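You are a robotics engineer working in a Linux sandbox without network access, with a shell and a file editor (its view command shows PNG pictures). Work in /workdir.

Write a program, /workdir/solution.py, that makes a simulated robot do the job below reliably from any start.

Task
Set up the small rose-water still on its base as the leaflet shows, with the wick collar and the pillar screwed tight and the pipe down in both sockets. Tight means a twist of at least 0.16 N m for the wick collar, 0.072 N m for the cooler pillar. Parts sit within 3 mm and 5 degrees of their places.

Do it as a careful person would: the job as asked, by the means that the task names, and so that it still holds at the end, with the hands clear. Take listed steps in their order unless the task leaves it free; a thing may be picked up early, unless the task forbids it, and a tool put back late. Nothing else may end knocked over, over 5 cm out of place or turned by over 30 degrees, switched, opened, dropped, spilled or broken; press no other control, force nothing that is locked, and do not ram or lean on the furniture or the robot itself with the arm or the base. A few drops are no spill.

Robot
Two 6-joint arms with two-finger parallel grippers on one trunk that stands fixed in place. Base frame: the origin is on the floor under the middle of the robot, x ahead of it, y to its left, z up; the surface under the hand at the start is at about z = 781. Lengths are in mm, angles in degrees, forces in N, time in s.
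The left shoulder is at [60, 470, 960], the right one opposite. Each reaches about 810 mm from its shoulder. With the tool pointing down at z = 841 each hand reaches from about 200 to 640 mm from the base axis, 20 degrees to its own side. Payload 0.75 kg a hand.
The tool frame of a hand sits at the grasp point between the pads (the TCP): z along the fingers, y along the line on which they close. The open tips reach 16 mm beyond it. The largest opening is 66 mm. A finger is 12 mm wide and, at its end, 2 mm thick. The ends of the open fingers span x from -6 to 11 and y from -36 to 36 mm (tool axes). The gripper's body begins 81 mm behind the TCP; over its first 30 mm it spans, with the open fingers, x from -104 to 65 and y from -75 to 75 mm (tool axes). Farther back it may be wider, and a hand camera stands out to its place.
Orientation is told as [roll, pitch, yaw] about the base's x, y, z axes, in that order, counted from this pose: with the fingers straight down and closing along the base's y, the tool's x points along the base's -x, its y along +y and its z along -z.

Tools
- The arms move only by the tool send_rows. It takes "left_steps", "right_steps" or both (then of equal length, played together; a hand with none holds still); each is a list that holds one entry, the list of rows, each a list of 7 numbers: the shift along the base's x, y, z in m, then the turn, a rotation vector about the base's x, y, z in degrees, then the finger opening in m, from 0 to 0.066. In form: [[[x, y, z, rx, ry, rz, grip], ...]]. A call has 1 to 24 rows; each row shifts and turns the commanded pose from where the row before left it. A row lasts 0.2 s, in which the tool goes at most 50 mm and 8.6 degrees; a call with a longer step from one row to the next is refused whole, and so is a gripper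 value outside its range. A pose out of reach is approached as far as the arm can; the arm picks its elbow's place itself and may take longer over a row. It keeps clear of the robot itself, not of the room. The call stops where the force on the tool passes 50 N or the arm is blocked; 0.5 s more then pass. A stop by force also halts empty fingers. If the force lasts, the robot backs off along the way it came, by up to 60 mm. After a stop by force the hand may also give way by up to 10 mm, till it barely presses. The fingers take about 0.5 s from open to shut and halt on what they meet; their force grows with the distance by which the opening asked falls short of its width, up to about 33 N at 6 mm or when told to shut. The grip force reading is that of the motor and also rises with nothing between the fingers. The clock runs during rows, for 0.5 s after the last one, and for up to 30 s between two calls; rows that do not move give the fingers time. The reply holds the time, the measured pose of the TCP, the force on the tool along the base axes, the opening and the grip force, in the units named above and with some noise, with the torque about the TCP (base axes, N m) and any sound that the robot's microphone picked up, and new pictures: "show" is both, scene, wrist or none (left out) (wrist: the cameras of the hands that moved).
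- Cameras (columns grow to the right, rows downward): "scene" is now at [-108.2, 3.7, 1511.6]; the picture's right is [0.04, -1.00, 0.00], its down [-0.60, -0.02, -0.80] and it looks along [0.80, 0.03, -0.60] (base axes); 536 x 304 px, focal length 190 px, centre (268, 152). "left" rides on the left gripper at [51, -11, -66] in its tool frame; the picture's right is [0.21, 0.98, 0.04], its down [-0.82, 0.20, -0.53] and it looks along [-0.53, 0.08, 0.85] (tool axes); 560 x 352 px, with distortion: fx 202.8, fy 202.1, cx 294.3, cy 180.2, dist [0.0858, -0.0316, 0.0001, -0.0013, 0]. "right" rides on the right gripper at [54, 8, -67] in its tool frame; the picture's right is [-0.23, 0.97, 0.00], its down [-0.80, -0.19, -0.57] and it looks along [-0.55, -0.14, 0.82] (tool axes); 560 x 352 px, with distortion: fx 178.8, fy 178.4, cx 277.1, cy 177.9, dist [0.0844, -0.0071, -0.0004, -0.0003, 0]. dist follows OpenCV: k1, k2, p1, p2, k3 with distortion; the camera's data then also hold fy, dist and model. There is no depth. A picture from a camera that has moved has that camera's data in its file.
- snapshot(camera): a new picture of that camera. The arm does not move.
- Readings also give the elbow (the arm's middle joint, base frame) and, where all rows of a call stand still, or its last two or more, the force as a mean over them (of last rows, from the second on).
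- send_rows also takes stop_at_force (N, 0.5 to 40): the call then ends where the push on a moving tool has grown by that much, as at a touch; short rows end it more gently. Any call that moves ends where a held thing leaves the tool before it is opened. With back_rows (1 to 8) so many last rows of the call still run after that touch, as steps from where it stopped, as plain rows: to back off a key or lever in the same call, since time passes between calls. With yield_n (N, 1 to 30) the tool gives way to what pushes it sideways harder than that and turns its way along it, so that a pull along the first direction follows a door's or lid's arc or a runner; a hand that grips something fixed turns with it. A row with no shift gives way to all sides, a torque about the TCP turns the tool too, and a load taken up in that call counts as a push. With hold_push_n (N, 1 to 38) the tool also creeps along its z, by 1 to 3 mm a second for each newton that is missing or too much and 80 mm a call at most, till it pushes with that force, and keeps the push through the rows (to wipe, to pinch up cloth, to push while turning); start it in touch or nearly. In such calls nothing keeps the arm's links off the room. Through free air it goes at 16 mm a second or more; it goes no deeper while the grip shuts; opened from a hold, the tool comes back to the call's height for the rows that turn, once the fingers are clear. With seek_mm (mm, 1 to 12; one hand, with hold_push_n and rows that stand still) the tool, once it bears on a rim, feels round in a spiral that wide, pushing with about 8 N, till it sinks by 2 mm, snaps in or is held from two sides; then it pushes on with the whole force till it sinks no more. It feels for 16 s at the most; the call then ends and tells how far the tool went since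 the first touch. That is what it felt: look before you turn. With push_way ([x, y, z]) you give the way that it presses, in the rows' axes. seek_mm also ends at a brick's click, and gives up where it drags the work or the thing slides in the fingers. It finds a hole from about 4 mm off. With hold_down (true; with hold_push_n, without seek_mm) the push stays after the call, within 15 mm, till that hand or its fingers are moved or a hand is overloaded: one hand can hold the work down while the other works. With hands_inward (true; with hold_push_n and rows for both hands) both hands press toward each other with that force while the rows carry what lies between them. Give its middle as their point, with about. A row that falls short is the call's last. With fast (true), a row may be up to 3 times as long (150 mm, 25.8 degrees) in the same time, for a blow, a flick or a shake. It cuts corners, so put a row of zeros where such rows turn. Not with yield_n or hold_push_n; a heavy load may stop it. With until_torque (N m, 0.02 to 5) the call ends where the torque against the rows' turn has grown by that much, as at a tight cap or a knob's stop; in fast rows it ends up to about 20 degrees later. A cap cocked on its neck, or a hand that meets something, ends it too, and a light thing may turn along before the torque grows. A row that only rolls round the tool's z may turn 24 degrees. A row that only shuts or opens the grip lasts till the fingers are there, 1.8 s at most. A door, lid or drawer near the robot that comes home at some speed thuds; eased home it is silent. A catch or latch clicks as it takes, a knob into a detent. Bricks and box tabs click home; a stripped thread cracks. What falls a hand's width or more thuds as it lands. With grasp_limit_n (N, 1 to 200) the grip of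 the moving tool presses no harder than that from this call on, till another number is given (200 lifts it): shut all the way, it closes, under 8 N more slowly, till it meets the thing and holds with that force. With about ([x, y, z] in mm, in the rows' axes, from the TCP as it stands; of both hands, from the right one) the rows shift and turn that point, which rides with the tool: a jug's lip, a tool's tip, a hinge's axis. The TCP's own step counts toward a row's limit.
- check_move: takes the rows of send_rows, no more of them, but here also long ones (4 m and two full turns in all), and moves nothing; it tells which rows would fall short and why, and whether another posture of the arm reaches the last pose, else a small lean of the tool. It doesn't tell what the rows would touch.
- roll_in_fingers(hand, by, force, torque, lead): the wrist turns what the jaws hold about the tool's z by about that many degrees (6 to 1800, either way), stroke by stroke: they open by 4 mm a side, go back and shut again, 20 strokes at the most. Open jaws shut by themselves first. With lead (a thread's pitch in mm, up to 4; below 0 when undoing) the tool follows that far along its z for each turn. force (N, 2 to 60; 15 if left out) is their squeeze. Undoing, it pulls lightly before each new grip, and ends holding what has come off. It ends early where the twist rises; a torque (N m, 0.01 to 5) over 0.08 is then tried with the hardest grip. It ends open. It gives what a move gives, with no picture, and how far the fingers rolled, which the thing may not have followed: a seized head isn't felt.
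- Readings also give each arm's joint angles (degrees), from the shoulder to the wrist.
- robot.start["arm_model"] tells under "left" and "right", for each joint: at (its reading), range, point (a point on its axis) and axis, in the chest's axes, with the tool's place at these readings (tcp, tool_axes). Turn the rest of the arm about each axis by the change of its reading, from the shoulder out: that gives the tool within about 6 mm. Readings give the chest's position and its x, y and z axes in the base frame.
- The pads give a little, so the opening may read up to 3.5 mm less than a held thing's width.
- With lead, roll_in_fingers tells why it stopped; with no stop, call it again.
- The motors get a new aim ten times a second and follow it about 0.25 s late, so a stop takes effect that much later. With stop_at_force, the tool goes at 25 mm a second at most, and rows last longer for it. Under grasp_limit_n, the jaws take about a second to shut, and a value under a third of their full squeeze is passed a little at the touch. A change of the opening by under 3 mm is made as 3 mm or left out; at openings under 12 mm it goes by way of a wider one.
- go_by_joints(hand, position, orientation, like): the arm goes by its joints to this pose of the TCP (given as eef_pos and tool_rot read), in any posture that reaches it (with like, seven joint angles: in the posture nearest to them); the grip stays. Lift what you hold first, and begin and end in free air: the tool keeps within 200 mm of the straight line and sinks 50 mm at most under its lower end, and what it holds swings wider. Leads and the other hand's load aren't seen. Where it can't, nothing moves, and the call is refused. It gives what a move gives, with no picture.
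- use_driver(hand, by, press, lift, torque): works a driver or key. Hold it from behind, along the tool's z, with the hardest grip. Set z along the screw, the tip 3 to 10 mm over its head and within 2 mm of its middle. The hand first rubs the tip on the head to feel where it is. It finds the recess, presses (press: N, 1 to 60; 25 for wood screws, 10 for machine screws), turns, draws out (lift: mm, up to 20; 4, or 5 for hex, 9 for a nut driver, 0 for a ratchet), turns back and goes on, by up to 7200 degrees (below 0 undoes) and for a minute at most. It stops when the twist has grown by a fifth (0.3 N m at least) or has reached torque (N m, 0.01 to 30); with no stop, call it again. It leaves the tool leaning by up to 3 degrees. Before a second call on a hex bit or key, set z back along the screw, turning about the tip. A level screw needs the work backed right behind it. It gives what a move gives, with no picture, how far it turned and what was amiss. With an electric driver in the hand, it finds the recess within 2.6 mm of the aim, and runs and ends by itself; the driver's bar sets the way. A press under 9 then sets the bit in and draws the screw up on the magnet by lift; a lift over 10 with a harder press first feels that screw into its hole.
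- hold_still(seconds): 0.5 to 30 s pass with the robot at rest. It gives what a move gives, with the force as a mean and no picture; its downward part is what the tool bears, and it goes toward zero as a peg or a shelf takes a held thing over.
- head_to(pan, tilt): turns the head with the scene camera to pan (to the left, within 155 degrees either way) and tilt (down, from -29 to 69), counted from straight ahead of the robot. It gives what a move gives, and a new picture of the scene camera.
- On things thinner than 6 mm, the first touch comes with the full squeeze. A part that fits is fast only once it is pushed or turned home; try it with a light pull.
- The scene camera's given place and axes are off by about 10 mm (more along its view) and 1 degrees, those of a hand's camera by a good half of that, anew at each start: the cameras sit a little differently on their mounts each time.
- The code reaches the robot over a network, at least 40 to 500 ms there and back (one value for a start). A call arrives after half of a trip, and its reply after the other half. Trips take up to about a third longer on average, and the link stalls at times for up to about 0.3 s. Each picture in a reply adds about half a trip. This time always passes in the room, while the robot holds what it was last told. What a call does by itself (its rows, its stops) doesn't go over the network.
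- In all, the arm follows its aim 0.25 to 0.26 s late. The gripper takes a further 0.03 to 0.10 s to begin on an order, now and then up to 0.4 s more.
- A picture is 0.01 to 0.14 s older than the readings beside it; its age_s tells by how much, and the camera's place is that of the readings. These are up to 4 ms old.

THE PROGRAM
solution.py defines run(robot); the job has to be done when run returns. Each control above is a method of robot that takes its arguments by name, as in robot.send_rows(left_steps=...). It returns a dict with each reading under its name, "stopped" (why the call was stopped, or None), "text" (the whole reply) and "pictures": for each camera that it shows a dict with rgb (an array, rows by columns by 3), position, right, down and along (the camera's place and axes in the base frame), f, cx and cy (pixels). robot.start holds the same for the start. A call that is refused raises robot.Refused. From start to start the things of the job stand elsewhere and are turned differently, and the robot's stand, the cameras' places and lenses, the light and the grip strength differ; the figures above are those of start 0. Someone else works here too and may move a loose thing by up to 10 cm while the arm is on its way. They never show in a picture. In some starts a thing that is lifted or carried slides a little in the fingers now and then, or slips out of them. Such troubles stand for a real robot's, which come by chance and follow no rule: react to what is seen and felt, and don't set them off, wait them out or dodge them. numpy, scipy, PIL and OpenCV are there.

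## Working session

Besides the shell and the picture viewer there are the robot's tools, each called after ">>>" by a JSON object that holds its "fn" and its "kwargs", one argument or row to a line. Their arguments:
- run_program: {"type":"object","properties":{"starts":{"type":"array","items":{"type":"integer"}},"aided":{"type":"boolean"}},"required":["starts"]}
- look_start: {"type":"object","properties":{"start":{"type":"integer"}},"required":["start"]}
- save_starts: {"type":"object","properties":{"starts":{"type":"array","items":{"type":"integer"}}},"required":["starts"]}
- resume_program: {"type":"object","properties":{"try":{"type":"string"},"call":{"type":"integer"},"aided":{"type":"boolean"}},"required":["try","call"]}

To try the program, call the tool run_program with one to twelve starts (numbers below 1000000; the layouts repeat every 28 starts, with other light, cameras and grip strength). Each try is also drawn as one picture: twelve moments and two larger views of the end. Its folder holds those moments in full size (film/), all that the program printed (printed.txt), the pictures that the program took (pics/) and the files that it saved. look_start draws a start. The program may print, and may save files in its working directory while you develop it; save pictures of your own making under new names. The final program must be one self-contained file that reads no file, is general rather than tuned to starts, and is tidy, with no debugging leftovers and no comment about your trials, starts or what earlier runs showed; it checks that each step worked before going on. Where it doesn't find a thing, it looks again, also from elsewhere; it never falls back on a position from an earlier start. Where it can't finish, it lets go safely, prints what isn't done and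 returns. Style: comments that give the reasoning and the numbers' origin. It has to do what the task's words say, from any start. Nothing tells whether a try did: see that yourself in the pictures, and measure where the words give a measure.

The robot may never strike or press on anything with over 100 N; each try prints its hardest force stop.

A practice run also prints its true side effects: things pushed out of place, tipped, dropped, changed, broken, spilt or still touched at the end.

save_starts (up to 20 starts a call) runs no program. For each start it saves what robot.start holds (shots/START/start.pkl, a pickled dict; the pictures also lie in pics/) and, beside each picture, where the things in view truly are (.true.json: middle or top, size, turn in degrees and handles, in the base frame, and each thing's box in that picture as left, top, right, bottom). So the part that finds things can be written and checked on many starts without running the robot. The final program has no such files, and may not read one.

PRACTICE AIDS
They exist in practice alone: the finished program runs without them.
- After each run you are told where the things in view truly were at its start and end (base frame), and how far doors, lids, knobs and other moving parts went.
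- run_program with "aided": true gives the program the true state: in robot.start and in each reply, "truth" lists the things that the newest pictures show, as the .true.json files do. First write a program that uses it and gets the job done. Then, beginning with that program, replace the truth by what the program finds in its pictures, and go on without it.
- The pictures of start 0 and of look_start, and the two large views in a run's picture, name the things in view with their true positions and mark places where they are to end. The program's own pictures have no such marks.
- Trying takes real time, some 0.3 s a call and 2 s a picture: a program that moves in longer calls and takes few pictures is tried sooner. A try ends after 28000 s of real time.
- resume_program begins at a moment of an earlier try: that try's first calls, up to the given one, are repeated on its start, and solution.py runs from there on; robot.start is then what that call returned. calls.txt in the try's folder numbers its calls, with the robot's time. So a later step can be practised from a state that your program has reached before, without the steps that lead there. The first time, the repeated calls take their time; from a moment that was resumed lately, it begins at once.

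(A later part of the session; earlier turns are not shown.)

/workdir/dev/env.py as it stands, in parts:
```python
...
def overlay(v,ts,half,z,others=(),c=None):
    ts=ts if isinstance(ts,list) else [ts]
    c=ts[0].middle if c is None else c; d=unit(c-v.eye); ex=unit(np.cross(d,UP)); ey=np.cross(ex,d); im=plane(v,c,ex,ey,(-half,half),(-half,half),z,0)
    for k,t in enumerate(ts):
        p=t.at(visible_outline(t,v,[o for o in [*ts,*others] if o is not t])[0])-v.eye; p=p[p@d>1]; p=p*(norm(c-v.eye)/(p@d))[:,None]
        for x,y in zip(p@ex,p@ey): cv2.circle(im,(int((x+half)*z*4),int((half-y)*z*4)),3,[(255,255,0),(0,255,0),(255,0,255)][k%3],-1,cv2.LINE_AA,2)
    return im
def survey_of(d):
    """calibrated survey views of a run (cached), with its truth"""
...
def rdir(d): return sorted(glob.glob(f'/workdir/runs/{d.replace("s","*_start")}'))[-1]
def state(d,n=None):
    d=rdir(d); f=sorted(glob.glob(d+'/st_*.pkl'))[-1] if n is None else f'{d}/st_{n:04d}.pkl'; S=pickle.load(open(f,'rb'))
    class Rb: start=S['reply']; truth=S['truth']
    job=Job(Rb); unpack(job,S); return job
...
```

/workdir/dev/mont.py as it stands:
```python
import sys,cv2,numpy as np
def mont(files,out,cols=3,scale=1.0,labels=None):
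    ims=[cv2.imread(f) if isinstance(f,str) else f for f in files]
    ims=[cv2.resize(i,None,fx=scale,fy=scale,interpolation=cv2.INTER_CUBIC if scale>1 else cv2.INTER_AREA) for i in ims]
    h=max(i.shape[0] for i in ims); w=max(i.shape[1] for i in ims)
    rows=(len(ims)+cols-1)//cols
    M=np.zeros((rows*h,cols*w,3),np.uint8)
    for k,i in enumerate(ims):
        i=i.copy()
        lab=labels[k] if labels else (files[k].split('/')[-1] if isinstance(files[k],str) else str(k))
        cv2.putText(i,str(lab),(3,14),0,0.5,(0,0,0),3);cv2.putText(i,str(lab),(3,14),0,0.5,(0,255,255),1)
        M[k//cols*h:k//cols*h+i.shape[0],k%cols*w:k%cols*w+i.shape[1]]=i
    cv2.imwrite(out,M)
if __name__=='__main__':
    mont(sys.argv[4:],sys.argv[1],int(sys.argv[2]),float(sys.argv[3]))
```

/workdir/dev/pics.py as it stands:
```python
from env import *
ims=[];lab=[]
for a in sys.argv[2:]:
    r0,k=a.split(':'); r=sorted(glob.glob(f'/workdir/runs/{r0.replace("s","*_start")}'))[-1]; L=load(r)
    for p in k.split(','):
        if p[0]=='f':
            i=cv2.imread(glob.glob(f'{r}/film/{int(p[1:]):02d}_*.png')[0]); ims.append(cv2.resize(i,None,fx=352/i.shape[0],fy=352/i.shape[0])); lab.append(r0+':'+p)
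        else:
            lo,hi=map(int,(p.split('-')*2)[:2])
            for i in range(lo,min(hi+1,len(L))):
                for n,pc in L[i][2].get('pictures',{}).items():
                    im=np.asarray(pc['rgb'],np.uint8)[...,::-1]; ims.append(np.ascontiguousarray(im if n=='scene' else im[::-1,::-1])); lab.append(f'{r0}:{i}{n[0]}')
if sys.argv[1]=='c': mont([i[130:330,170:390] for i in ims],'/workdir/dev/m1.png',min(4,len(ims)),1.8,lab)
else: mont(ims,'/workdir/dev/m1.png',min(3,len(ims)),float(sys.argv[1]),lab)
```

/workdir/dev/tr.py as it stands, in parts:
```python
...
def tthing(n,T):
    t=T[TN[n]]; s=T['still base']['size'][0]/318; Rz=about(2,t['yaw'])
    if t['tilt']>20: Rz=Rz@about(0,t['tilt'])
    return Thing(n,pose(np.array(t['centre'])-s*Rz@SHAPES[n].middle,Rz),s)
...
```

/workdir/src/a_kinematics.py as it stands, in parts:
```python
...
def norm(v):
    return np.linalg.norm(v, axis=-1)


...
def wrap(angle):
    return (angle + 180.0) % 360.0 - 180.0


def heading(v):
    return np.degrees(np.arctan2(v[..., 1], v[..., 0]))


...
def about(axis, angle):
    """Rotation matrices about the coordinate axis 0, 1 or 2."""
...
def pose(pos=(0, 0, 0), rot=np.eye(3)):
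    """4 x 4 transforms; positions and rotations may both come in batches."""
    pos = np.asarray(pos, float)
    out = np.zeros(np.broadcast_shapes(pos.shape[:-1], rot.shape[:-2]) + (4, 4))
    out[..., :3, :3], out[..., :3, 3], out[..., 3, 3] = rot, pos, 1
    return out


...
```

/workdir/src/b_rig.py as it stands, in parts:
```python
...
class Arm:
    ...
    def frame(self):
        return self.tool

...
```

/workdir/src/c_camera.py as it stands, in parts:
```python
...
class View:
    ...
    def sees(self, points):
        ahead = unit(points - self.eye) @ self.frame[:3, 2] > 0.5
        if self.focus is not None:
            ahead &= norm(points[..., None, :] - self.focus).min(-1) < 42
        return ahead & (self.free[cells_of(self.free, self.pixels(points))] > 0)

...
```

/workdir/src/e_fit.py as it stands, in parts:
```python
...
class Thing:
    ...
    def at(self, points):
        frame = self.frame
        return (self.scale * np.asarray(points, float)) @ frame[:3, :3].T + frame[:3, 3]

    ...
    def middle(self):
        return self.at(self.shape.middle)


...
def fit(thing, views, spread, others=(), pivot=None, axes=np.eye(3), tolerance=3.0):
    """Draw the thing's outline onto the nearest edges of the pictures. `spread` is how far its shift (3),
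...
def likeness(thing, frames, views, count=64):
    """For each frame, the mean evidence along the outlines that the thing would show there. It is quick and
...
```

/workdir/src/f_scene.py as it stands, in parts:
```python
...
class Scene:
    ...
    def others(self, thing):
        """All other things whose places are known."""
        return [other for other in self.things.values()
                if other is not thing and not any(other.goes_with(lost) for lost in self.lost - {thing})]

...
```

```bash
cd /workdir; cat dev/env.py | head -70; cat src/e_fit.py
```

```text
import sys,glob,pickle,time,json,os
sys.path.insert(0,'/workdir/dev')
for _f in sorted(glob.glob('/workdir/src/*.py')): exec(compile(open(_f).read(),_f,'exec'))
from mont import mont
np.set_printoptions(linewidth=200,suppress=True,precision=2)
def load(d):
    L=[]; f=open(d+'/log.pkl','rb')
    while True:
        try: L.append(pickle.load(f))
        except Exception: return L
def truths(L):
    T={}
    for _,_,r in L:
        for t in r.get('truth') or []: T[t['name']]=t
    return T
def dbg(*a): print(*a)
def mkview(n,r,errs,state=None):
    if state is not None: r=dict(state,pictures=r['pictures'])
    v=View(n,r)
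    if n in HANDS: v.tool,v.frame=v.placed(errs[n])
    return v
def plane(v,o,ex,ey,xr,yr,z=4,grid=10):
    X,Y=np.meshgrid(np.arange(xr[0],xr[1],1/z),np.arange(yr[1],yr[0],-1/z))
    im=cv2.remap(v.rgb[...,::-1],v.pixels(o+X[...,None]*ex+Y[...,None]*ey).astype(np.float32),None,cv2.INTER_CUBIC)
    if grid:
        for x in range(int(np.ceil(xr[0]/grid))*grid,int(xr[1]),grid):
            for y in range(int(np.ceil(yr[0]/grid))*grid,int(yr[1]),grid):
                c=(int((x-xr[0])*z),int((yr[1]-y)*z)); cv2.drawMarker(im,c,(255,255,0) if x and y else (0,0,255),0,9 if x%50==0 and y%50==0 else 3)
    return im
exec(open('/workdir/dev/tr.py').read())
def overlay(v,ts,half,z,others=(),c=None):
    ts=ts if isinstance(ts,list) else [ts]
    c=ts[0].middle if c is None else c; d=unit(c-v.eye); ex=unit(np.cross(d,UP)); ey=np.cross(ex,d); im=plane(v,c,ex,ey,(-half,half),(-half,half),z,0)
    for k,t in enumerate(ts):
        p=t.at(visible_outline(t,v,[o for o in [*ts,*others] if o is not t])[0])-v.eye; p=p[p@d>1]; p=p*(norm(c-v.eye)/(p@d))[:,None]
        for x,y in zip(p@ex,p@ey): cv2.circle(im,(int((x+half)*z*4),int((half-y)*z*4)),3,[(255,255,0),(0,255,0),(255,0,255)][k%3],-1,cv2.LINE_AA,2)
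    return im
def survey_of(d):
    """calibrated survey views of a run (cached), with its truth"""
    d=sorted(glob.glob(f'/workdir/runs/{d.replace("s","*_start")}'))[-1]; L=load(d); T=truths(L[:13]); views=[]
    for name,a,r in L[1:13]: views+=[View(n,r) for n in r['pictures']]
    if not os.path.exists(d+'/cal2.pkl'):
        r=calibrate(views); pickle.dump((*r,[v.frame for v in views]),open(d+'/cal2.pkl','wb'))
    errs,marks,cnt,fr=pickle.load(open(d+'/cal2.pkl','rb'))
    for v,f in zip(views,fr):
        v.frame=f
        if v.name in HANDS: v.tool=v.placed(errs[v.name])[0]
    return [v for v in views if v.name in HANDS],errs,T,marks,cnt
def rdir(d): return sorted(glob.glob(f'/workdir/runs/{d.replace("s","*_start")}'))[-1]
def state(d,n=None):
    d=rdir(d); f=sorted(glob.glob(d+'/st_*.pkl'))[-1] if n is None else f'{d}/st_{n:04d}.pkl'; S=pickle.load(open(f,'rb'))
    class Rb: start=S['reply']; truth=S['truth']
    job=Job(Rb); unpack(job,S); return job
def calls(d,lo,hi,text=False):
    L=load(rdir(d))
    for i in range(lo,hi+1):
        n,a,r=L[i]
        if n=='send_rows':
            for h in HANDS:
                if h+'_steps' in a:
                    s=np.array(a[h+'_steps'][0]); print(i,h[0],len(s),(s[:,:3].sum(0)*1000).round(),s[:,3:6].sum(0).round(),round(s[-1,6]*1e3),'gap',r[h+'_finger_gap'],r['time_s'],np.round(r[h+'_eef_pos']),np.delete(r[h+'_joint angles'],2).round(),'F',np.round(r[h+'_contact_force']),r['stopped'] or '')
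        else: print(i,n,r.get('stopped') or '')
        if text: print('   ',[l for l in r['text'].split('\n') if not l.startswith(('left','right','time','chest','head'))])
    return L
def views_of(d,lo,hi,job,L=None):
    L=L or load(rdir(d)); errs={a.hand:a.errors for a in job.arms}; st={}; out=[]
    for i,(n,a,r) in enumerate(L[:hi+1]):
        st={**st,**r}
        if i>=lo: out+=[mkview(k,r,errs,st) for k in r.get('pictures',{}) if k in HANDS]
    return out
# ======================================================================================
# Fitting shapes to the edges in pictures
# ======================================================================================

class Thing:
    def __init__(self, name, frame, scale=1.0):
        self.name, self.shape, self.scale = name, SHAPES[name], scale
        self.carrier, self.local = None, frame

    @property
    def frame(self):
        return self.carrier.frame @ self.local if self.carrier else self.local

    @frame.setter
    def frame(self, frame):
        self.local = inverse(self.carrier.frame) @ frame if self.carrier else frame

    def ride_on(self, carrier):
        """From now on this thing goes where the carrier goes."""
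        frame, self.carrier = self.frame, carrier
        self.frame = frame

    def goes_with(self, other):
        return self is other or bool(self.carrier and self.carrier.goes_with(other))

    @property
    def root(self):
        """The lowest thing of the stack that this one is part of."""
        return self.carrier.root if isinstance(self.carrier, Thing) else self

    def at(self, points):
        frame = self.frame
        return (self.scale * np.asarray(points, float)) @ frame[:3, :3].T + frame[:3, 3]

    @property
    def middle(self):
        return self.at(self.shape.middle)


def edge_code(pixels, normals):
    """Place and direction of edge points in one vector; 15 degrees weigh as much as a pixel and a half."""
    return np.c_[pixels, 3 * (normals[:, 0] ** 2 - normals[:, 1] ** 2), 6 * normals[:, 0] * normals[:, 1]]


def picture_edges(rgb):
    """Ridges of the colour gradient, to a fraction of a pixel: places, normals and strengths."""
    smooth = cv2.GaussianBlur(rgb.astype(np.float32), None, 0.6)
    gx, gy = (cv2.Scharr(smooth, -1, *order, scale=1 / 32) for order in ((1, 0), (0, 1)))
    xx, xy, yy = ((a * b).mean(2) for a, b in ((gx, gx), (gx, gy), (gy, gy)))
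    strength = np.sqrt((xx + yy) / 2 + np.hypot((xx - yy) / 2, xy))
    rows, columns = np.nonzero(strength > 3)
    angle = np.arctan2(2 * xy, xx - yy)[rows, columns] / 2
    normals, pixels = np.c_[np.cos(angle), np.sin(angle)], np.c_[columns, rows]
    before, here, after = (ndimage.map_coordinates(strength.T, (pixels + k * normals).T, order=1) for k in (-1, 0, 1))
    ridge = (here > before) & (here >= after)
    offset = (after - before)[ridge] / (4 * here - 2 * before - 2 * after)[ridge]
    return pixels[ridge] + offset[:, None] * normals[ridge], normals[ridge], here[ridge]


DIRECTIONS = 12


def edge_evidence(rgb):
    """For each direction and pixel, how much nearer an edge of that direction is than chance has it there."""
    pixels, normals, strength = picture_edges(rgb)
    columns, rows = np.clip(np.rint(pixels), 0, np.array(rgb.shape[1::-1]) - 1).astype(int).T
    evidence = np.zeros((DIRECTIONS,) + rgb.shape[:2], np.float32)
    for k, layer in enumerate(evidence):
        off = wrap(2 * (heading(normals) - k * 180 / DIRECTIONS)) / 2
        layer[rows, columns] = np.minimum(strength / 10, 1) * np.exp(-(off / 20) ** 4)
        layer[:] = cv2.GaussianBlur(cv2.dilate(layer, np.ones((3, 3))), None, 0.6)
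        layer -= cv2.blur(layer, (21, 21))
    return (100 * evidence).astype(np.int8)


def visible_outline(thing, view, others=()):
    """The edge points in sight of a thing and of what rides on it (in its own frame), their normals in the
    picture, and their lengths in pixels."""
    ends = []
    for member in (member for member in (thing, *others) if member.goes_with(thing)):
        local, step = member.shape.outline(transform(inverse(member.frame), view.eye[None])[0] / member.scale)
        pairs = member.at(np.stack([local - step / 2, local + step / 2], 1))[view.sees(member.at(local))]
        for other in (thing, *others):
            ways = other.middle - view.eye, member.middle - view.eye
            if np.radians(angle_between(*ways)) < 1.3 * (other.shape.radius / norm(ways[0])
                                                         + member.shape.radius / norm(ways[1])):
                pairs = pairs[~hidden(view.eye, pairs.mean(1), other.at(other.shape.triangles))]
        ends.append(pairs)
    ends = np.vstack(ends)
    along = view.pixels(ends[:, 1]) - view.pixels(ends[:, 0])
    return (transform(inverse(thing.frame), ends.mean(1)) / thing.scale, unit(along)[:, ::-1] * [1, -1],
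            np.minimum(norm(along), 3))


def fit(thing, views, spread, others=(), pivot=None, axes=np.eye(3), tolerance=3.0):
    """Draw the thing's outline onto the nearest edges of the pictures. `spread` is how far its shift (3),
    its turn about the pivot (3) and its size (in percent) may be off. Returns the share of the outline that
    the pictures bear out, and the outline's length in pixels."""
    pivot = thing.shape.middle if pivot is None else pivot
    axes = block_diag(axes, axes, 1)
    stiffness = axes * np.maximum(spread, 1e-3) ** -2.0 @ axes.T
    total, matched, length = np.zeros(7), 0, 0
    for step in range(12):
        if step % 6 == 0:
            outlines = [(view, *visible_outline(thing, view, others)) for view in views]
        width = max(0.6, tolerance * 0.75 ** step)
        normal, pull, matched, length = stiffness, -stiffness @ total, 0, 0
        for view, local, across, weight in outlines:
            points = thing.at(local)
            pixels = view.pixels(points)
            tree, strength = view.edges
            distance, index = tree.query(edge_code(pixels, across))
            slope = ((view.pixels(points + 0.1 * np.eye(3)[:, None]) - pixels) * across).sum(-1).T / 0.1
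            lever = points - thing.at(pivot)
            slope = np.c_[slope, np.radians(np.cross(lever, slope)), (lever * slope).sum(1) / 100]
            trust = weight * np.minimum(strength[index] / 10, 1) / (1 + (distance / width / 1.5) ** 2) ** 2
            # Neighbouring pixels share their errors, so about ten count as one measurement.
            weighted = slope.T * trust / (10 * width ** 2)
            normal = normal + weighted @ slope
            pull = pull + weighted @ ((tree.data[index, :2] - pixels) * across).sum(1)
            matched += weight @ ((distance < 1.6) * np.minimum(strength[index] / 6, 1))
            length += weight.sum()
        change = np.linalg.solve(normal, pull)
        total += change
        place, rot = thing.at(pivot) + change[:3], turn(change[3:6]) @ thing.frame[:3, :3]
        thing.scale *= 1 + change[6] / 100
        thing.frame = pose(place - rot @ pivot * thing.scale, rot)
    return matched / max(length, 1), length


def edge_support(view, pairs):
    """The evidence for short edges, given by their two ends in the camera's frame, and which of them are in sight."""
    pixels = view.lens(pairs)
    rows, columns = cells_of(view.free, pixels[..., 0, :])
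    across = np.rint((heading(pixels[..., 1, :] - pixels[..., 0, :]) + 90) * DIRECTIONS / 180).astype(int)
    free = view.free[rows, columns]
    return view.evidence[across % DIRECTIONS, rows, columns] * free / np.float32(100), free


def likeness(thing, frames, views, count=64):
    """For each frame, the mean evidence along the outlines that the thing would show there. It is quick and
    coarse: 0.25 to 0.5 for the true frame, and mostly under 0.15 for a chance likeness."""
    total, seen = np.zeros(len(frames)), np.zeros(len(frames))
    rots = frames[:, :3, :3]
    middles = frames[:, :3, 3] + rots @ thing.shape.middle * thing.scale
    for view in views:
        some = np.nonzero(view.sees(middles) | (norm(middles - view.eye) < 150 + thing.shape.radius))[0]
        if not len(some):
            continue
        eye = np.einsum("nij,ni->nj", rots[some], view.eye - middles[some])
        cells = np.rint(np.c_[5 * unit(eye), np.log2(np.clip(norm(eye), 100, 300))]).astype(int)
        _, first, kind = np.unique(cells @ 12 ** np.arange(4), return_index=True, return_inverse=True)
        local = np.array([thing.shape.sketch(*cell)[:count].reshape(-1, 3).T for cell in cells[first]])[kind]
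        placed = (inverse(view.frame)[:3] @ frames[some]).astype(np.float32)
        points = placed[..., :3] * np.float32(thing.scale) @ local + placed[..., 3:]
        evidence, free = edge_support(view, np.swapaxes(points, 1, 2).reshape(-1, count, 2, 3))
        weight = 300 / np.maximum(norm(eye), 150)       # near views tell more
        total[some] += weight * evidence.mean(1)
        seen[some] += weight * free.mean(1)
    return total / (seen + 0.25 * len(views) ** 0.5)    # a glimpse does not count in full


def likeliest(thing, frames, views, count, keep):
    return frames[np.argsort(-likeness(thing, frames, views, count), kind="stable")[:max(keep, 1)]]


def shake(thing, views, reach, pivot=None, axes=np.eye(3), tries=400):
    """Put the thing at the likeliest of many random frames within a reach of shifts (3) and turns (3)."""
    pivot = thing.shape.middle if pivot is None else pivot
    for share, count in ((1, tries), (0.3, 150)):
        steps = RANDOM.uniform(-share, share, (count, 6)) * reach * (np.arange(count) > 0)[:, None]
        place = thing.at(pivot)
        frames = pose(place + steps[:, :3] @ axes.T, turn(steps[:, 3:] @ axes.T)) @ pose(-place) @ thing.frame
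        thing.frame = likeliest(thing, frames, views, 64, 1)[0]


def match(thing, views, spread, reach, others=(), pivot=None, axes=np.eye(3)):
    """As fit(), but if a frame farther off, within `reach`, fits clearly better, then that one is taken."""
    first = thing.frame
    near, near_frame = fit(thing, views, [*spread, 0], others, pivot, axes), thing.frame
    thing.frame = first
    shake(thing, views, reach, pivot, axes, 400 + 2400 // len(views))
    if norm(thing.at(thing.shape.edge) - transform(near_frame, thing.scale * thing.shape.edge)).max() > 1.5:
        far = fit(thing, views, [*spread, 0], others, pivot, axes)
        if far[0] > near[0] + 0.04 + 25 / max(far[1], 1):      # a short outline matches by chance more easily
            return far
    thing.frame = near_frame
    return near
```

```bash
cd /workdir; sed -n '974,1004p' runs/041_start16/calls.txt | grep -n snapshot | cut -c1-80; cd dev; python3 pics.py 0.8 041s16:975-1003
```

```text
1:974 1533.0 s snapshot
5:978 1546.8 s snapshot
7:980 1548.4 s snapshot
14:987 1557.1 s snapshot
16:989 1562.5 s snapshot
19:992 1565.8 s snapshot
21:994 1567.4 s snapshot
24:997 1576.9 s snapshot
28:1001 1592.4 s snapshot
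```

View /workdir/dev/m1.png

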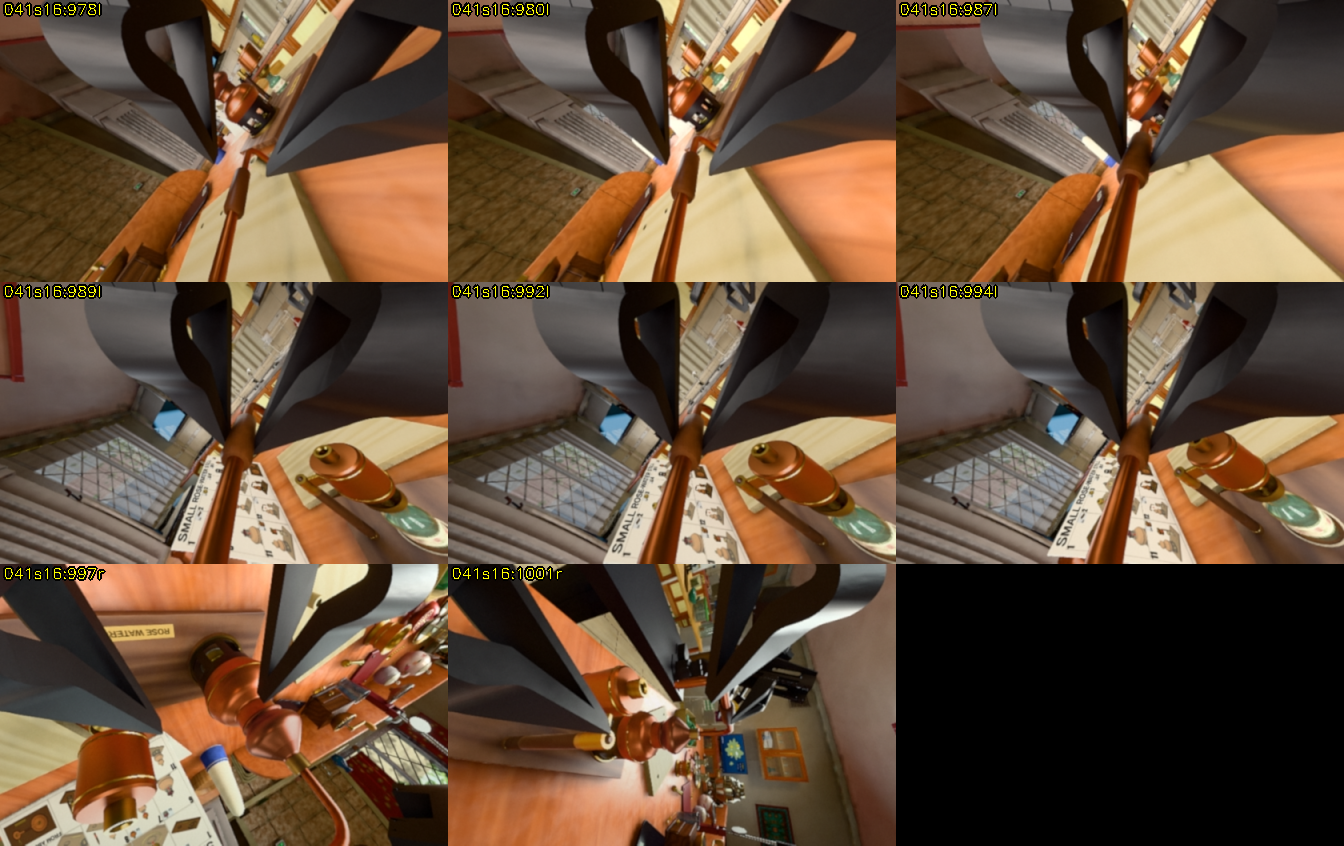

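```bash
cd /workdir; cat src/h_plan.py
```

```text
# ======================================================================================
# Planning holds
# ======================================================================================

BEARINGS = np.arange(0.0, 360.0, 10.0)
SLACK = 14.0        # how much wider than a part the fingers open round it
HANDOVER = 14.0     # what passing a part to the other hand costs, in the units of strain()
RELAY = 28.0        # and what it costs to stand it on the table for the other hand
MASSES = {"pot": 0.6, "ring": 0.55, "drum": 0.45, "head": 0.4}      # in kg, by how the shoulder sags; the rest is light
BETWEEN = np.array([420.0, 0.0])      # a spot that both hands reach with ease


class Grip:
    """A round section of a part that the pads can take: its width, the height down to which the fingertips
    may go, and how far they pass its axis. The frame's z is the section's axis."""

    def __init__(self, width, low, beyond, frame=np.eye(4), aside=0.0, tilts=(0, 70), cost=0.0):
        self.width, self.low, self.beyond, self.frame, self.aside, self.cost = width, low, beyond, frame, aside, cost
        self.tilts = np.outer([1, -1], np.arange(tilts[0], tilts[1] + 1, 5.0)).ravel()

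    def tools(self, scale):
        """The tool's poses in the part's frame, for each tilt all the bearings."""
        bearing, tilt = (x.ravel() for x in np.meshgrid(BEARINGS, self.tilts))
        lean = np.radians(np.abs(tilt))
        height = scale * self.low + np.maximum(self.beyond * np.cos(lean) + 3.5 * np.sin(lean), 5)    # tips are 7 wide
        return (pose(scale * self.frame[:3, 3], self.frame[:3, :3] @ about(2, bearing))
                @ pose(np.multiply.outer(height, UP) + [0, scale * self.aside, 0], about(1, -tilt) @ TOOL_DOWN)
                @ pose(self.beyond * UP - np.where(tilt[:, None] == 0, PAD * UP, PAD)))


UPSIDE_DOWN = pose(rot=about(0, 180))
GRIPS = {
    "base": [Grip(3.5, BASE_TOP + 2.5, 5, pose([*BURNER_WELL, 0]), side * 52.5, (0, 55)) for side in (-1, 1)],   # its brass rim
    "burner": [Grip(50, 10.5, 9, tilts=(0, 90)), Grip(50, -15, 9, UPSIDE_DOWN, tilts=(55, 90)),
               Grip(28.6, 28, 8, cost=3)],       # its neck, or later the collar on it
    "collar": [Grip(28.6, 2.5, 8), Grip(28.6, -11, 8, UPSIDE_DOWN)],
    "ring": [Grip(4, low, 10, frame, side * 46.8, (0, 60), cost)
             for side in (-1, 1) for low, frame, cost in ((51, np.eye(4), 0), (57, np.eye(4), 3), (-15, UPSIDE_DOWN, 0))],
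    "pot": [Grip(56, 69.5, 10, tilts=(0, 80))],
    "basket": [Grip(11.2, 47, 8), Grip(41.4, -20, 8, UPSIDE_DOWN, tilts=(50, 90), cost=3)],
    "head": [Grip(21.4, 65.5, 10), Grip(45.4, -8.5, 6, UPSIDE_DOWN, cost=5)],
    "pillar": [Grip(16.6, 100, 12, tilts=(0, 90)), Grip(16.6, 60, 12, tilts=(50, 90)),
               Grip(16.6, 70, 4, tilts=(50, 120), cost=8)],
    "bottle": [Grip(40, 24, 11, tilts=(0, 90)), Grip(21, 61, 9, cost=4), Grip(40, -20, 11, UPSIDE_DOWN)],
    "funnel": [Grip(41.4, 28, 9, tilts=(0, 90)), Grip(11.8, -14, 8, UPSIDE_DOWN, tilts=(0, 80)),
               Grip(41.4, -39, 6, UPSIDE_DOWN, tilts=(20, 115), cost=5)]
              + [Grip(1.5, 30, 8, aside=side * 20.2, cost=12) for side in (-1, 1)],       # its wall
    "drum": [Grip(21.4, 73, 9), Grip(56, 40, 12, tilts=(0, 90), cost=2)],
    "pipe": [Grip(17.4, along - 5, beyond, pose([0, 0, PIPE_HEIGHT], about(1, 90)), tilts=(40, 140), cost=cost)
             for along, beyond, cost in ((3, 10, 0), (-17, 10, 5), (17, 10, 4), (-10, 5, 12), (10, 5, 12))],
}


def strain(q):
    """How awkward a posture is: a stretched elbow, a straight or twisted wrist and joints near their ends count."""
    over = np.maximum(np.stack([52 - q[..., 2], 35 - q[..., 4], q[..., 4] - 105, q[..., 1] - 55,
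                                (np.abs(q[..., 3]) - 25) / 4, (np.abs(q[..., 5]) - 60) / 8], -1), 0)
    return np.where(within_limits(q), (over ** 2).sum(-1) / 60, np.inf)


def burden(q, load):
    """What the moment on the shoulder costs. With the masses of the arm itself, it lifts 1.34 kg m but not 1.41."""
    elbow, wrist, tool = forward("right", q * [0, 1, 1, 1, 1, 1])
    levers = (np.stack([elbow, wrist, tool[..., :3, 3]], -2) - shoulder("right"))[..., 0] / 1000
    return (np.maximum(levers @ [0.87, 0.83, 0.44 + MASSES.get(load and load.name, 0.1)] - 1.25, 0) / 0.03) ** 2


def stand_off(tool, distance=55.0, rise=0.5):
    """The tool drawn back and up, along the faces of its pads."""
    return tool @ pose(distance * unit(rise * tool[..., 2, :3] * [1, 0, 1] - UP))


def swung(hold, angles, pitch=0.0):
    """The tool's poses in a part's frame as it screws about the part's axis."""
    return pose(np.multiply.outer(angles, UP) * pitch / 360, about(2, angles)) @ hold


def tool_costs(room, tools, widths, lift=0.0, rise=0.5):
    """The cost of each pose of a tool that has to open there, draw back, and go straight up by `lift`."""
    q = room.arm.joints_for(np.stack([tools, moved(tools, lift * UP), stand_off(tools, 25, rise), stand_off(tools, rise=rise)]))
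    costs = strain(q[:2]).mean(0) + burden(q[0], room.load)
    # The camera sees what is under a thing only from the lower side of a leaning hand.
    costs += np.where(within_limits(q).all(0), 8 * np.maximum(tools[:, 2, 0], 0), np.inf)
    for width in np.unique(widths):
        some = np.nonzero(np.isfinite(costs) & (widths == width))[0]
        if len(some):
            balls = tool_balls(min(width + SLACK, FULL_OPENING))
            body, tips = (room.clearance(q[:, some], part, 15).min(0)
                          for part in (balls[balls[:, 2] < -10], balls[balls[:, 2] >= -10]))
            # Where the hand comes within its own error of something, it may brush that: a last resort.
            brush = np.maximum(np.maximum(3 - body, 1.5 - 3 * tips), 0)
            costs[some] += (15 - body) ** 2 / 12 + np.maximum(5 - tips, 0) + np.where(brush < 4, 20 * brush, np.inf)
    return costs


class Holds:
    """All ways to hold one thing, as flat arrays: the tool's pose in its frame, the width, a cost.
    If a hand has the thing already, that hold comes first."""

    def __init__(self, thing, holder=None):
        self.thing = thing
        kinds = [(grip.tools(thing.scale), grip.width * thing.scale, grip.cost) for grip in GRIPS[thing.name]]
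        if holder:
            kinds.insert(0, (swung(holder.hold, BEARINGS), holder.gap, 0.0))
        skin, costs = cKDTree(thing.scale * thing.shape.skin), []
        for tools, width, cost in kinds:
            # The thing may touch the hand nowhere but at the pads.
            balls = tool_balls(width + 6)
            touch = skin.query(transform(tools, balls[:, :3]), distance_upper_bound=50)[0] < balls[:, 3]
            costs.append(np.where(touch.any(1), np.inf, cost + 2 * (1 - tools[:, 2, 2] ** 2)))
        if holder:
            costs[0][:] = 0
        self.tools, self.cost = np.vstack([kind[0] for kind in kinds]), np.concatenate(costs)
        self.widths = np.concatenate([np.full(len(tools), width) for tools, width, _ in kinds])

    def costs_at(self, room, frame, lift, any_bearing=False):
        costs = tool_costs(room, frame @ self.tools, self.widths, lift)
        return np.repeat(costs.reshape(-1, len(BEARINGS)).min(1), len(BEARINGS)) if any_bearing else costs

    def hand_balls(self, index):
        """The hand at these holds, with its fingers both shut and open."""
        widths, kind = np.unique(self.widths[index], return_inverse=True)
        balls = np.array([np.vstack([tool_balls(width), tool_balls(width + SLACK)[len(HAND_BALLS):]]) for width in widths])
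        return transform(self.tools[index], balls[kind, :, :3]), balls[0, :, 3]

    def chain(self, take, put):
        """The cheapest sequence of (arm, hold) from taking the thing to putting it, with up to two handovers.
        `take` and `put` give each arm's cost for each hold."""
        best, lowest = [], np.inf
        for count in (1, 2, 3):
            for arm in take:
                arms = [arm, arm.other, arm][:count]
                costs = np.tile(self.cost, (count, 1))
                costs[0] += take[arm]
                costs[-1] += put[arms[-1]] + (count - 1) * HANDOVER
                if costs.min(1).sum() >= lowest or any(arm.load not in (None, self.thing) for arm in arms):
                    continue
                odds = np.exp((costs.min(1, keepdims=True) - costs) / 8)
                tries = np.array([RANDOM.choice(len(row), 150000, p=row / row.sum()) for row in odds])
                apart = angle_between(self.tools[tries[1:], :3, 2], self.tools[tries[:-1], :3, 2])
                totals = np.take_along_axis(costs, tries, 1).sum(0) + np.maximum(120 - apart, 0).sum(0) / 4
                for some in np.split(np.argsort(totals + RANDOM.uniform(0, 4, len(totals)))[:20000], 100):
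                    if totals[some].mean() + 5 > lowest:
                        break
                    for first, second in zip(tries[:, some], tries[1:, some]):
                        gap = ball_gap(self.hand_balls(first), self.hand_balls(second))
                        totals[some] += np.where(gap > 4, np.maximum(12 - gap, 0), np.inf)
                    if totals[some].min() < lowest:
                        best, lowest = list(zip(arms, tries[:, some[totals[some].argmin()]])), totals[some].min()
        return best, lowest


def meeting_place(scene, thing, hands, lean):
    """A frame in the air for a thing, leaning by `lean` at the most, that suits all (arm, hold, width) of `hands`.
    It is low and well over the table, in case of a slip."""
    count = 20000
    spots = RANDOM.uniform([scene.front, -160, scene.table + 60], [scene.front + 220, 160, scene.table + 350], (count, 3))
    tilts = np.degrees(np.arccos(RANDOM.uniform(np.cos(np.radians(lean)), 1, count)))
    rots = about(2, RANDOM.uniform(0, 360, count)) @ about(1, tilts) @ about(2, RANDOM.uniform(0, 360, count))
    frames = pose(spots, rots) @ pose(-thing.scale * thing.shape.middle)
    costs = (spots[:, 2] - scene.table) / 50 + tilts / 60 + np.maximum(scene.front + 70 - spots[:, 0], 0) / 20
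    some = np.argsort(costs + sum(strain(arm.joints_for(frames @ tool)) for arm, tool, _ in hands))[:800]
    frames, costs = frames[some], costs[some]
    for arm, tool, width in hands:
        room = Room(scene, arm, thing, PARKED)
        costs += tool_costs(room, frames @ tool, width, rise=0)
        alive = np.isfinite(costs)
        if not alive.any():
            raise Failure(f"the hands can meet nowhere with the {thing.name}")
        balls = np.vstack([tool_balls(width), load_balls(thing, thing.frame @ tool)])
        costs[alive] += 40 - room.clearance(arm.joints_for(frames[alive] @ tool), balls, 40)
    dbg("  meet", costs.min().round(1), spots[some][costs.argmin()].round(), tilts[some][costs.argmin()].round())
    return frames[costs.argmin()], costs.min()


def allowed_lean(thing):
    """Vessels with something in them stay about upright."""
    return 35 if thing.name in ("burner", "pot", "basket") and thing.frame[2, 2] > 0.75 else 180


def plan_passage(scene, arms, thing, put):
    """The list of (arm, hold, width) by which a thing gets into a hold for which put(holds, room) gives a low cost."""
    holder = next((arm for arm in arms if arm.load is thing), None)
    holds = Holds(thing, holder)
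    rooms = {arm: Room(scene, arm, thing, PARKED) for arm in arms}
    if holder:
        take = {arm: np.full(len(holds.cost), np.inf) for arm in arms}
        take[holder][0] = 0
    else:
        take = {arm: holds.costs_at(rooms[arm], thing.frame, 40) for arm in arms}
    put = {arm: put(holds, rooms[arm]) for arm in arms}
    best, lowest = None, np.inf
    for attempt in range(10):
        links, cost = holds.chain(take, put)
        hands = [(arm, holds.tools[index], holds.widths[index]) for arm, index in links]
        with suppress(Failure):
            cost += sum(meeting_place(scene, thing, pair, allowed_lean(thing))[1] for pair in zip(hands, hands[1:]))
            if cost < lowest:
                best, lowest = hands, cost
        if len(links) < 2 or lowest < 45 + 20 * attempt:
            break
        # The next attempt is steered toward other tilts.
        for _, index in links:
            holds.cost += 3 * (norm(holds.tools[:, 2, :3] - holds.tools[index, 2, :3]) < 0.25)
    if best is None:
        raise Failure(f"no hand can bring the {thing.name} to its place")
    dbg(thing.name, round(lowest, 1), [(a.hand, round(w), round(angle_between(t[:3, 2], -UP))) for a, t, w in best])
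    return best


def best_stroke(costs):
    """For each row of holds the run of bearings that gives the longest clockwise stroke for its strain.
    Returns, by the hold that a stroke starts at, its price and its length."""
    rows, spans = costs.reshape(-1, len(BEARINGS)), np.arange(2, 25)
    worst = np.maximum.accumulate([np.roll(rows, k, 1).ravel() for k in range(spans[-1] + 1)])
    prices = worst[spans] + 150 / spans[:, None]
    return prices.min(0), BEARINGS[spans[prices.argmin(0)]]


def plan_strokes(scene, arms, thing, rise):
    """The arm, the hold at which its strokes begin, the width there, and the length of a stroke."""
    holds, plans = Holds(thing), []
    for arm in arms:
        room = Room(scene, arm, thing, None if arm.other.load else PARKED)
        costs = np.maximum(*(tool_costs(room, thing.frame @ pose(-sunk * UP) @ holds.tools, holds.widths, rise=rise)
                             for sunk in (0, max(scene.misfit(thing.name)[1], 0))))
        # In the air the part can be turned to the hand, which then only has to roll.
        prices, spans = best_stroke(costs + holds.cost * (1 if rise else 20))
        index = prices.argmin()
        plans.append((prices[index], arm, holds.tools[index], holds.widths[index], spans[index]))
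    price, *plan = min(plans, key=lambda plan: plan[0])
    dbg("  strokes", round(price, 1), plan[0].hand, angle_between(plan[1][:3, 2], -UP).round(), plan[1][2, 3].round(), plan[3])
    if not np.isfinite(price):
        raise Failure(f"no hand has room to turn the {thing.name}")
    return plan


def hold_like(arm, width, tilt, leeway=40):
    """Costs for plan_passage() that ask for this arm (or any), a section of about this width, and about this tilt."""
    return lambda holds, room: np.where((arm in (None, room.arm)) & (np.abs(holds.widths - width) < 12),
                                        (angle_between(holds.tools[:, :3, 2], -UP) - tilt) ** 2 / leeway, np.inf)


def direct_cost(scene, arm, thing, put):
    """What it costs one arm to take a thing with a hold that also serves put()."""
    holds, room = Holds(thing), Room(scene, arm, thing, PARKED)
    return (holds.cost + holds.costs_at(room, thing.frame, 40) + put(holds, room)).min()


def hold_for(frame, lift):
    """Costs for plan_passage() that ask for a hold with which the thing can be let down into this frame."""
    return lambda holds, room: holds.costs_at(room, frame, lift, holds.thing.shape.round)


def resting_places(scene, thing):
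    """Frames in which a thing can rest clear of the others, and their costs. Upright and between the arms is best."""
    count = 25000
    stances = np.array([np.eye(3)] * 4 * (thing.name not in HOLE_DEPTHS) + lying_turns(thing.shape))
    kind = RANDOM.integers(len(stances), size=count)
    edges = thing.scale * (thing.shape.edge - thing.shape.middle) @ np.swapaxes(stances, 1, 2)
    radii, heights = norm(edges[..., :2]).max(1)[kind], -edges[..., 2].min(1)[kind]
    spots = RANDOM.normal(BETWEEN, np.outer(RANDOM.uniform(1, 2.2, count), [60, 120]))
    low, high = (scene.ground(spots, side * (radii + 5)) for side in (-1, 1))
    skins = np.vstack([other.at(other.shape.skin) for other in scene.others(thing) if not other.root.carrier])
    taken = np.vstack([scene.clutter, skins[skins[:, 2] > scene.ground(skins[:, :2], 1)[:, 2] + 3]])
    free = (low[:, 2] == high[:, 2]) & (cKDTree(taken[:, :2]).query(spots)[0] > radii + 12) & (spots[:, 0] > scene.front + 20)
    costs = 40 * (stances[kind, 2, 2] < 0.99) + norm(spots - BETWEEN) / 5
    frames = pose(high + np.outer(heights, UP), about(2, RANDOM.uniform(0, 360, count)) @ stances[kind])
    return frames[free][:4000] @ pose(-thing.scale * thing.shape.middle), costs[free][:4000]


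def vantage(scene, arm, tool, mouth):
    """A pose near that of `tool` from which the camera sees the mouth of a seat past the fingers and their load."""
    shifts = RANDOM.uniform([-100, -100, 0], [100, 100, 70], (200, 3)) * np.linspace(0, 1, 200)[:, None] ** 0.5
    tools, load = moved(tool, shifts), arm.load
    rim = transform(mouth, about(2, BEARINGS[::3]) @ [25, 0, 0])
    # Fingers and load keep their places in the picture, so the last picture tells what they would hide.
    points = transform(arm.view.tool @ inverse(tools), rim).reshape(-1, 3)
    triangles = transform(arm.view.tool @ load.local, load.scale * load.shape.triangles)
    seen = (arm.view.sees(points) & ~hidden(arm.view.eye, points, triangles)).reshape(len(tools), -1).mean(1)
    q = arm.joints_for(tools)
    costs = strain(q) + burden(q, load) + norm(shifts) / 10 - 40 * seen
    alive = np.isfinite(costs)
    if alive.any():
        costs[alive] -= 4 * Room(scene, arm).clearance(q[alive], hand_and_load(arm))
    dbg("   vantage", shifts[costs.argmin()].round(), seen[0].round(1), seen[costs.argmin()].round(1))
    return tools[costs.argmin()]


def lookout(scene, arm, points, axis, eyes):
    """A posture from which the camera has a near and clear view of some points, from another side than these eyes."""
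    count, middle = 25000, points.mean(0)
    # Heights show best from the side; the rim of a seat hides least from above.
    bearings, slopes, rolls, distances, squints = RANDOM.uniform([0, 25, 0, 110, -15], [360, 95, 360, 330, 30], (count, 5)).T
    cameras = (pose(middle, about(2, bearings) @ about(1, 180 + slopes) @ about(2, rolls))
               @ pose(-np.outer(distances, UP), about(0, -squints)))
    q, ways = arm.joints_for(cameras @ inverse(arm.view.frame) @ arm.view.tool), cameras[:, :3, 3] - middle
    seen = arm.view.sees(transform(arm.view.frame @ inverse(cameras), points))
    apart = np.min([angle_between(ways, eye - middle) for eye in eyes], 0)
    costs = (distances / 10 + np.maximum(70 - apart, 0) / 2.5 + np.abs(angle_between(ways, axis) - 62) / 4
             - 40 * seen.mean(1) + strain(q) / 4)
    room, order = Room(scene, arm), np.argsort(costs)[:np.isfinite(costs).sum()]
    batches = (batch[room.clearance(q[batch], tool_balls(arm.opening), 40) > 35] for batch in np.array_split(order, 12))
    some = list(islice(chain.from_iterable(batches), 250))
    if not some:
        raise Failure(f"the {arm.hand} hand has no place to look from")
    triangles = np.vstack([other.at(other.shape.triangles) for other in scene.others(None) if other.carrier]
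                          + [np.zeros((0, 3, 3))])
    other_arm = arm_balls(arm.other, arm.other.q, tool_balls(arm.other.gap))

    def screened(eye):
        lines = np.linspace(eye, points, 40, axis=1), np.zeros(40)
        return np.mean(hidden(eye, points, triangles) | (ball_gap(lines, other_arm) < 4))

    return q[min(some, key=lambda k: costs[k] + 40 * screened(cameras[k, :3, 3]))]


def far_reach(base, frames):
    """By how much the stud and the burner's well lie too far from the shoulders on their sides, with the base in these
    frames. At 700 mm a hand can turn the pillar by 80 degrees a stroke, at 760 mm hardly at all."""
    stud, well = (transform(frames, base.scale * np.array([[*spot, 0]]))[..., 0, :2] for spot in (STUD, BURNER_WELL))
    near_stud, near_well = (shoulder(hand)[:2] for hand in HANDS[::1 if base.frame[1, 0] > 0 else -1])
    return np.maximum(norm(stud - near_stud) - 700, norm(well - near_well) - 670)


def nearer_place(scene):
    """A frame for the base that is easier to reach. It stays well within the 50 mm and 30 degrees that are allowed."""
    base, count = scene.things["base"], 1500
    shifts = about(2, RANDOM.uniform(0, 360, count))[..., 0] * np.linspace(0, 1, count)[:, None] ** 0.5 * 32
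    yaws = RANDOM.uniform(-14, 14, count) * (np.arange(count) > 0)
    frames = moved(base.frame, shifts) @ pose(rot=about(2, yaws))
    rim = np.clip(about(2, np.arange(0, 360, 3)) @ [200, 0, 0], [*-BASE_HALF, 10], [*BASE_HALF, 10])
    rims = transform(frames, base.scale * rim)
    skins = cKDTree(np.vstack([scene.clutter] + [other.at(other.shape.skin[::5]) for other in scene.others(base)]))
    gaps = np.min([skins.query(rims, distance_upper_bound=40)[0] - 25] + [board.distance(rims) for board in scene.boards], 0)
    costs = np.maximum(far_reach(base, frames), 0) + norm(shifts) / 8 + np.abs(yaws) / 3
    return frames[np.where(gaps.min(1) >= min(gaps[0].min(), 6), costs, np.inf).argmin()]
```

```bash
cd /workdir/dev; cat > pd.py <<'E'
from env import *
ims=[]
for d in sys.argv[1:]:
    views,errs,T,_,_=survey_of(d)
    f=sorted(glob.glob(rdir(d)+'/st_*.pkl'))[0]; job=state(d,int(f[-8:-4])); p=job.scene.things['pipe']
    t=tthing('pipe',T); flip=abs(wrap(heading(p.frame[:3,0])-heading(t.frame[:3,0])))>90
    fr=p.frame@pose(rot=about(2,[180,0] if flip else [0,180]))
    e=Thing('pipe ends',fr[0],p.scale)
    out=[]
    for k in range(2):
        e.frame=fr[k]; out.append(np.round(fit(e,views,[1,1,1,0,0,0,0],[o for o in job.scene.others(p)]),2))
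    e.frame=fr[0]
    print(d,'FLIP' if flip else '',likeness(e,fr,views).round(2),out,p.middle.round())
    if flip:
        for v in views:
            for c in (e.at([-81.8,0,30]),e.at([81.8,0,30])):
                if v.sees(c[None])[0] and norm(c-v.eye)<450: ims.append(overlay(v,e,35,2.4,c=c))
if ims:
    while len(ims)%8: ims.append(ims[0]*0)
    cv2.imwrite('m1.png',np.vstack([np.hstack(ims[i:i+8]) for i in range(0,len(ims),8)]))
E
python3 pd.py 041s16 041s14 041s17 041s20 041s5 041s6 041s11 041s12 041s15 041s21 $(ls -d ../runs/040_* ../runs/039_* | sed 's/.*runs.//; s/_start/s/')
```

```text
041s16 FLIP [0.06 0.06] [array([   0.18, 1032.88]), array([  0.17, 933.06])] [393. 332. 827.]
041s14  [0.29 0.06] [array([   0.47, 1610.95]), array([   0.2 , 1340.92])] [ 613. -215.  832.]
041s17  [0.33 0.09] [array([   0.54, 1261.43]), array([   0.19, 1202.35])] [410. 312. 835.]
041s20  [0.26 0.1 ] [array([   0.51, 1002.91]), array([  0.26, 938.52])] [ 725. -249.  825.]
041s5  [0.25 0.07] [array([  0.46, 985.66]), array([  0.21, 941.33])] [ 669. -283.  824.]
041s6  [0.29 0.12] [array([  0.49, 945.56]), array([  0.21, 954.67])] [ 634. -343.  819.]
041s11  [0.34 0.03] [array([   0.55, 1392.33]), array([   0.19, 1224.35])] [ 563. -313.  817.]
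041s12  [0.24 0.07] [array([   0.45, 1056.97]), array([   0.21, 1039.58])] [ 580. -416.  831.]
041s15  [0.27 0.06] [array([   0.51, 1063.12]), array([   0.17, 1182.89])] [ 603. -352.  817.]
041s21  [0.22 0.08] [array([   0.45, 1208.78]), array([   0.19, 1191.07])] [315. 198. 827.]
039s13  [0.2  0.09] [array([   0.44, 1146.95]), array([  0.29, 842.96])] [ 649. -230.  837.]
039s17  [0.33 0.1 ] [array([   0.54, 1247.68]), array([   0.21, 1198.17])] [410. 312. 834.]
039s18  [0.29 0.1 ] [array([   0.5 , 1153.37]), array([   0.18, 1114.87])] [ 603. -322.  819.]
039s2  [0.28 0.11] [array([  0.48, 953.77]), array([  0.23, 911.84])] [574. 413. 825.]
039s20  [0.28 0.11] [array([   0.52, 1018.07]), array([  0.28, 941.54])] [ 725. -249.  825.]
039s3  [0.32 0.08] [array([   0.54, 1186.64]), array([   0.24, 1150.03])] [ 624. -259.  832.]
040s14  [0.29 0.08] [array([   0.47, 1611.71]), array([   0.19, 1335.64])] [ 613. -216.  833.]
040s16  [0.07 0.06] [array([   0.18, 1021.48]), array([  0.16, 930.26])] [392. 332. 827.]
040s17  [0.33 0.09] [array([   0.54, 1257.36]), array([   0.19, 1204.26])] [409. 311. 835.]
040s2  [0.27 0.11] [array([  0.49, 962.34]), array([  0.24, 916.09])] [574. 413. 825.]
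040s20  [0.27 0.1 ] [array([   0.52, 1001.29]), array([  0.27, 938.11])] [ 725. -249.  825.]
040s24  [0.35 0.08] [array([  0.55, 978.64]), array([  0.19, 921.13])] [408. 355. 819.]
040s3  [0.3  0.07] [array([   0.52, 1184.22]), array([   0.22, 1145.14])] [ 624. -259.  832.]
040s5  [0.24 0.07] [array([  0.45, 991.24]), array([  0.19, 949.17])] [ 669. -282.  824.]
```

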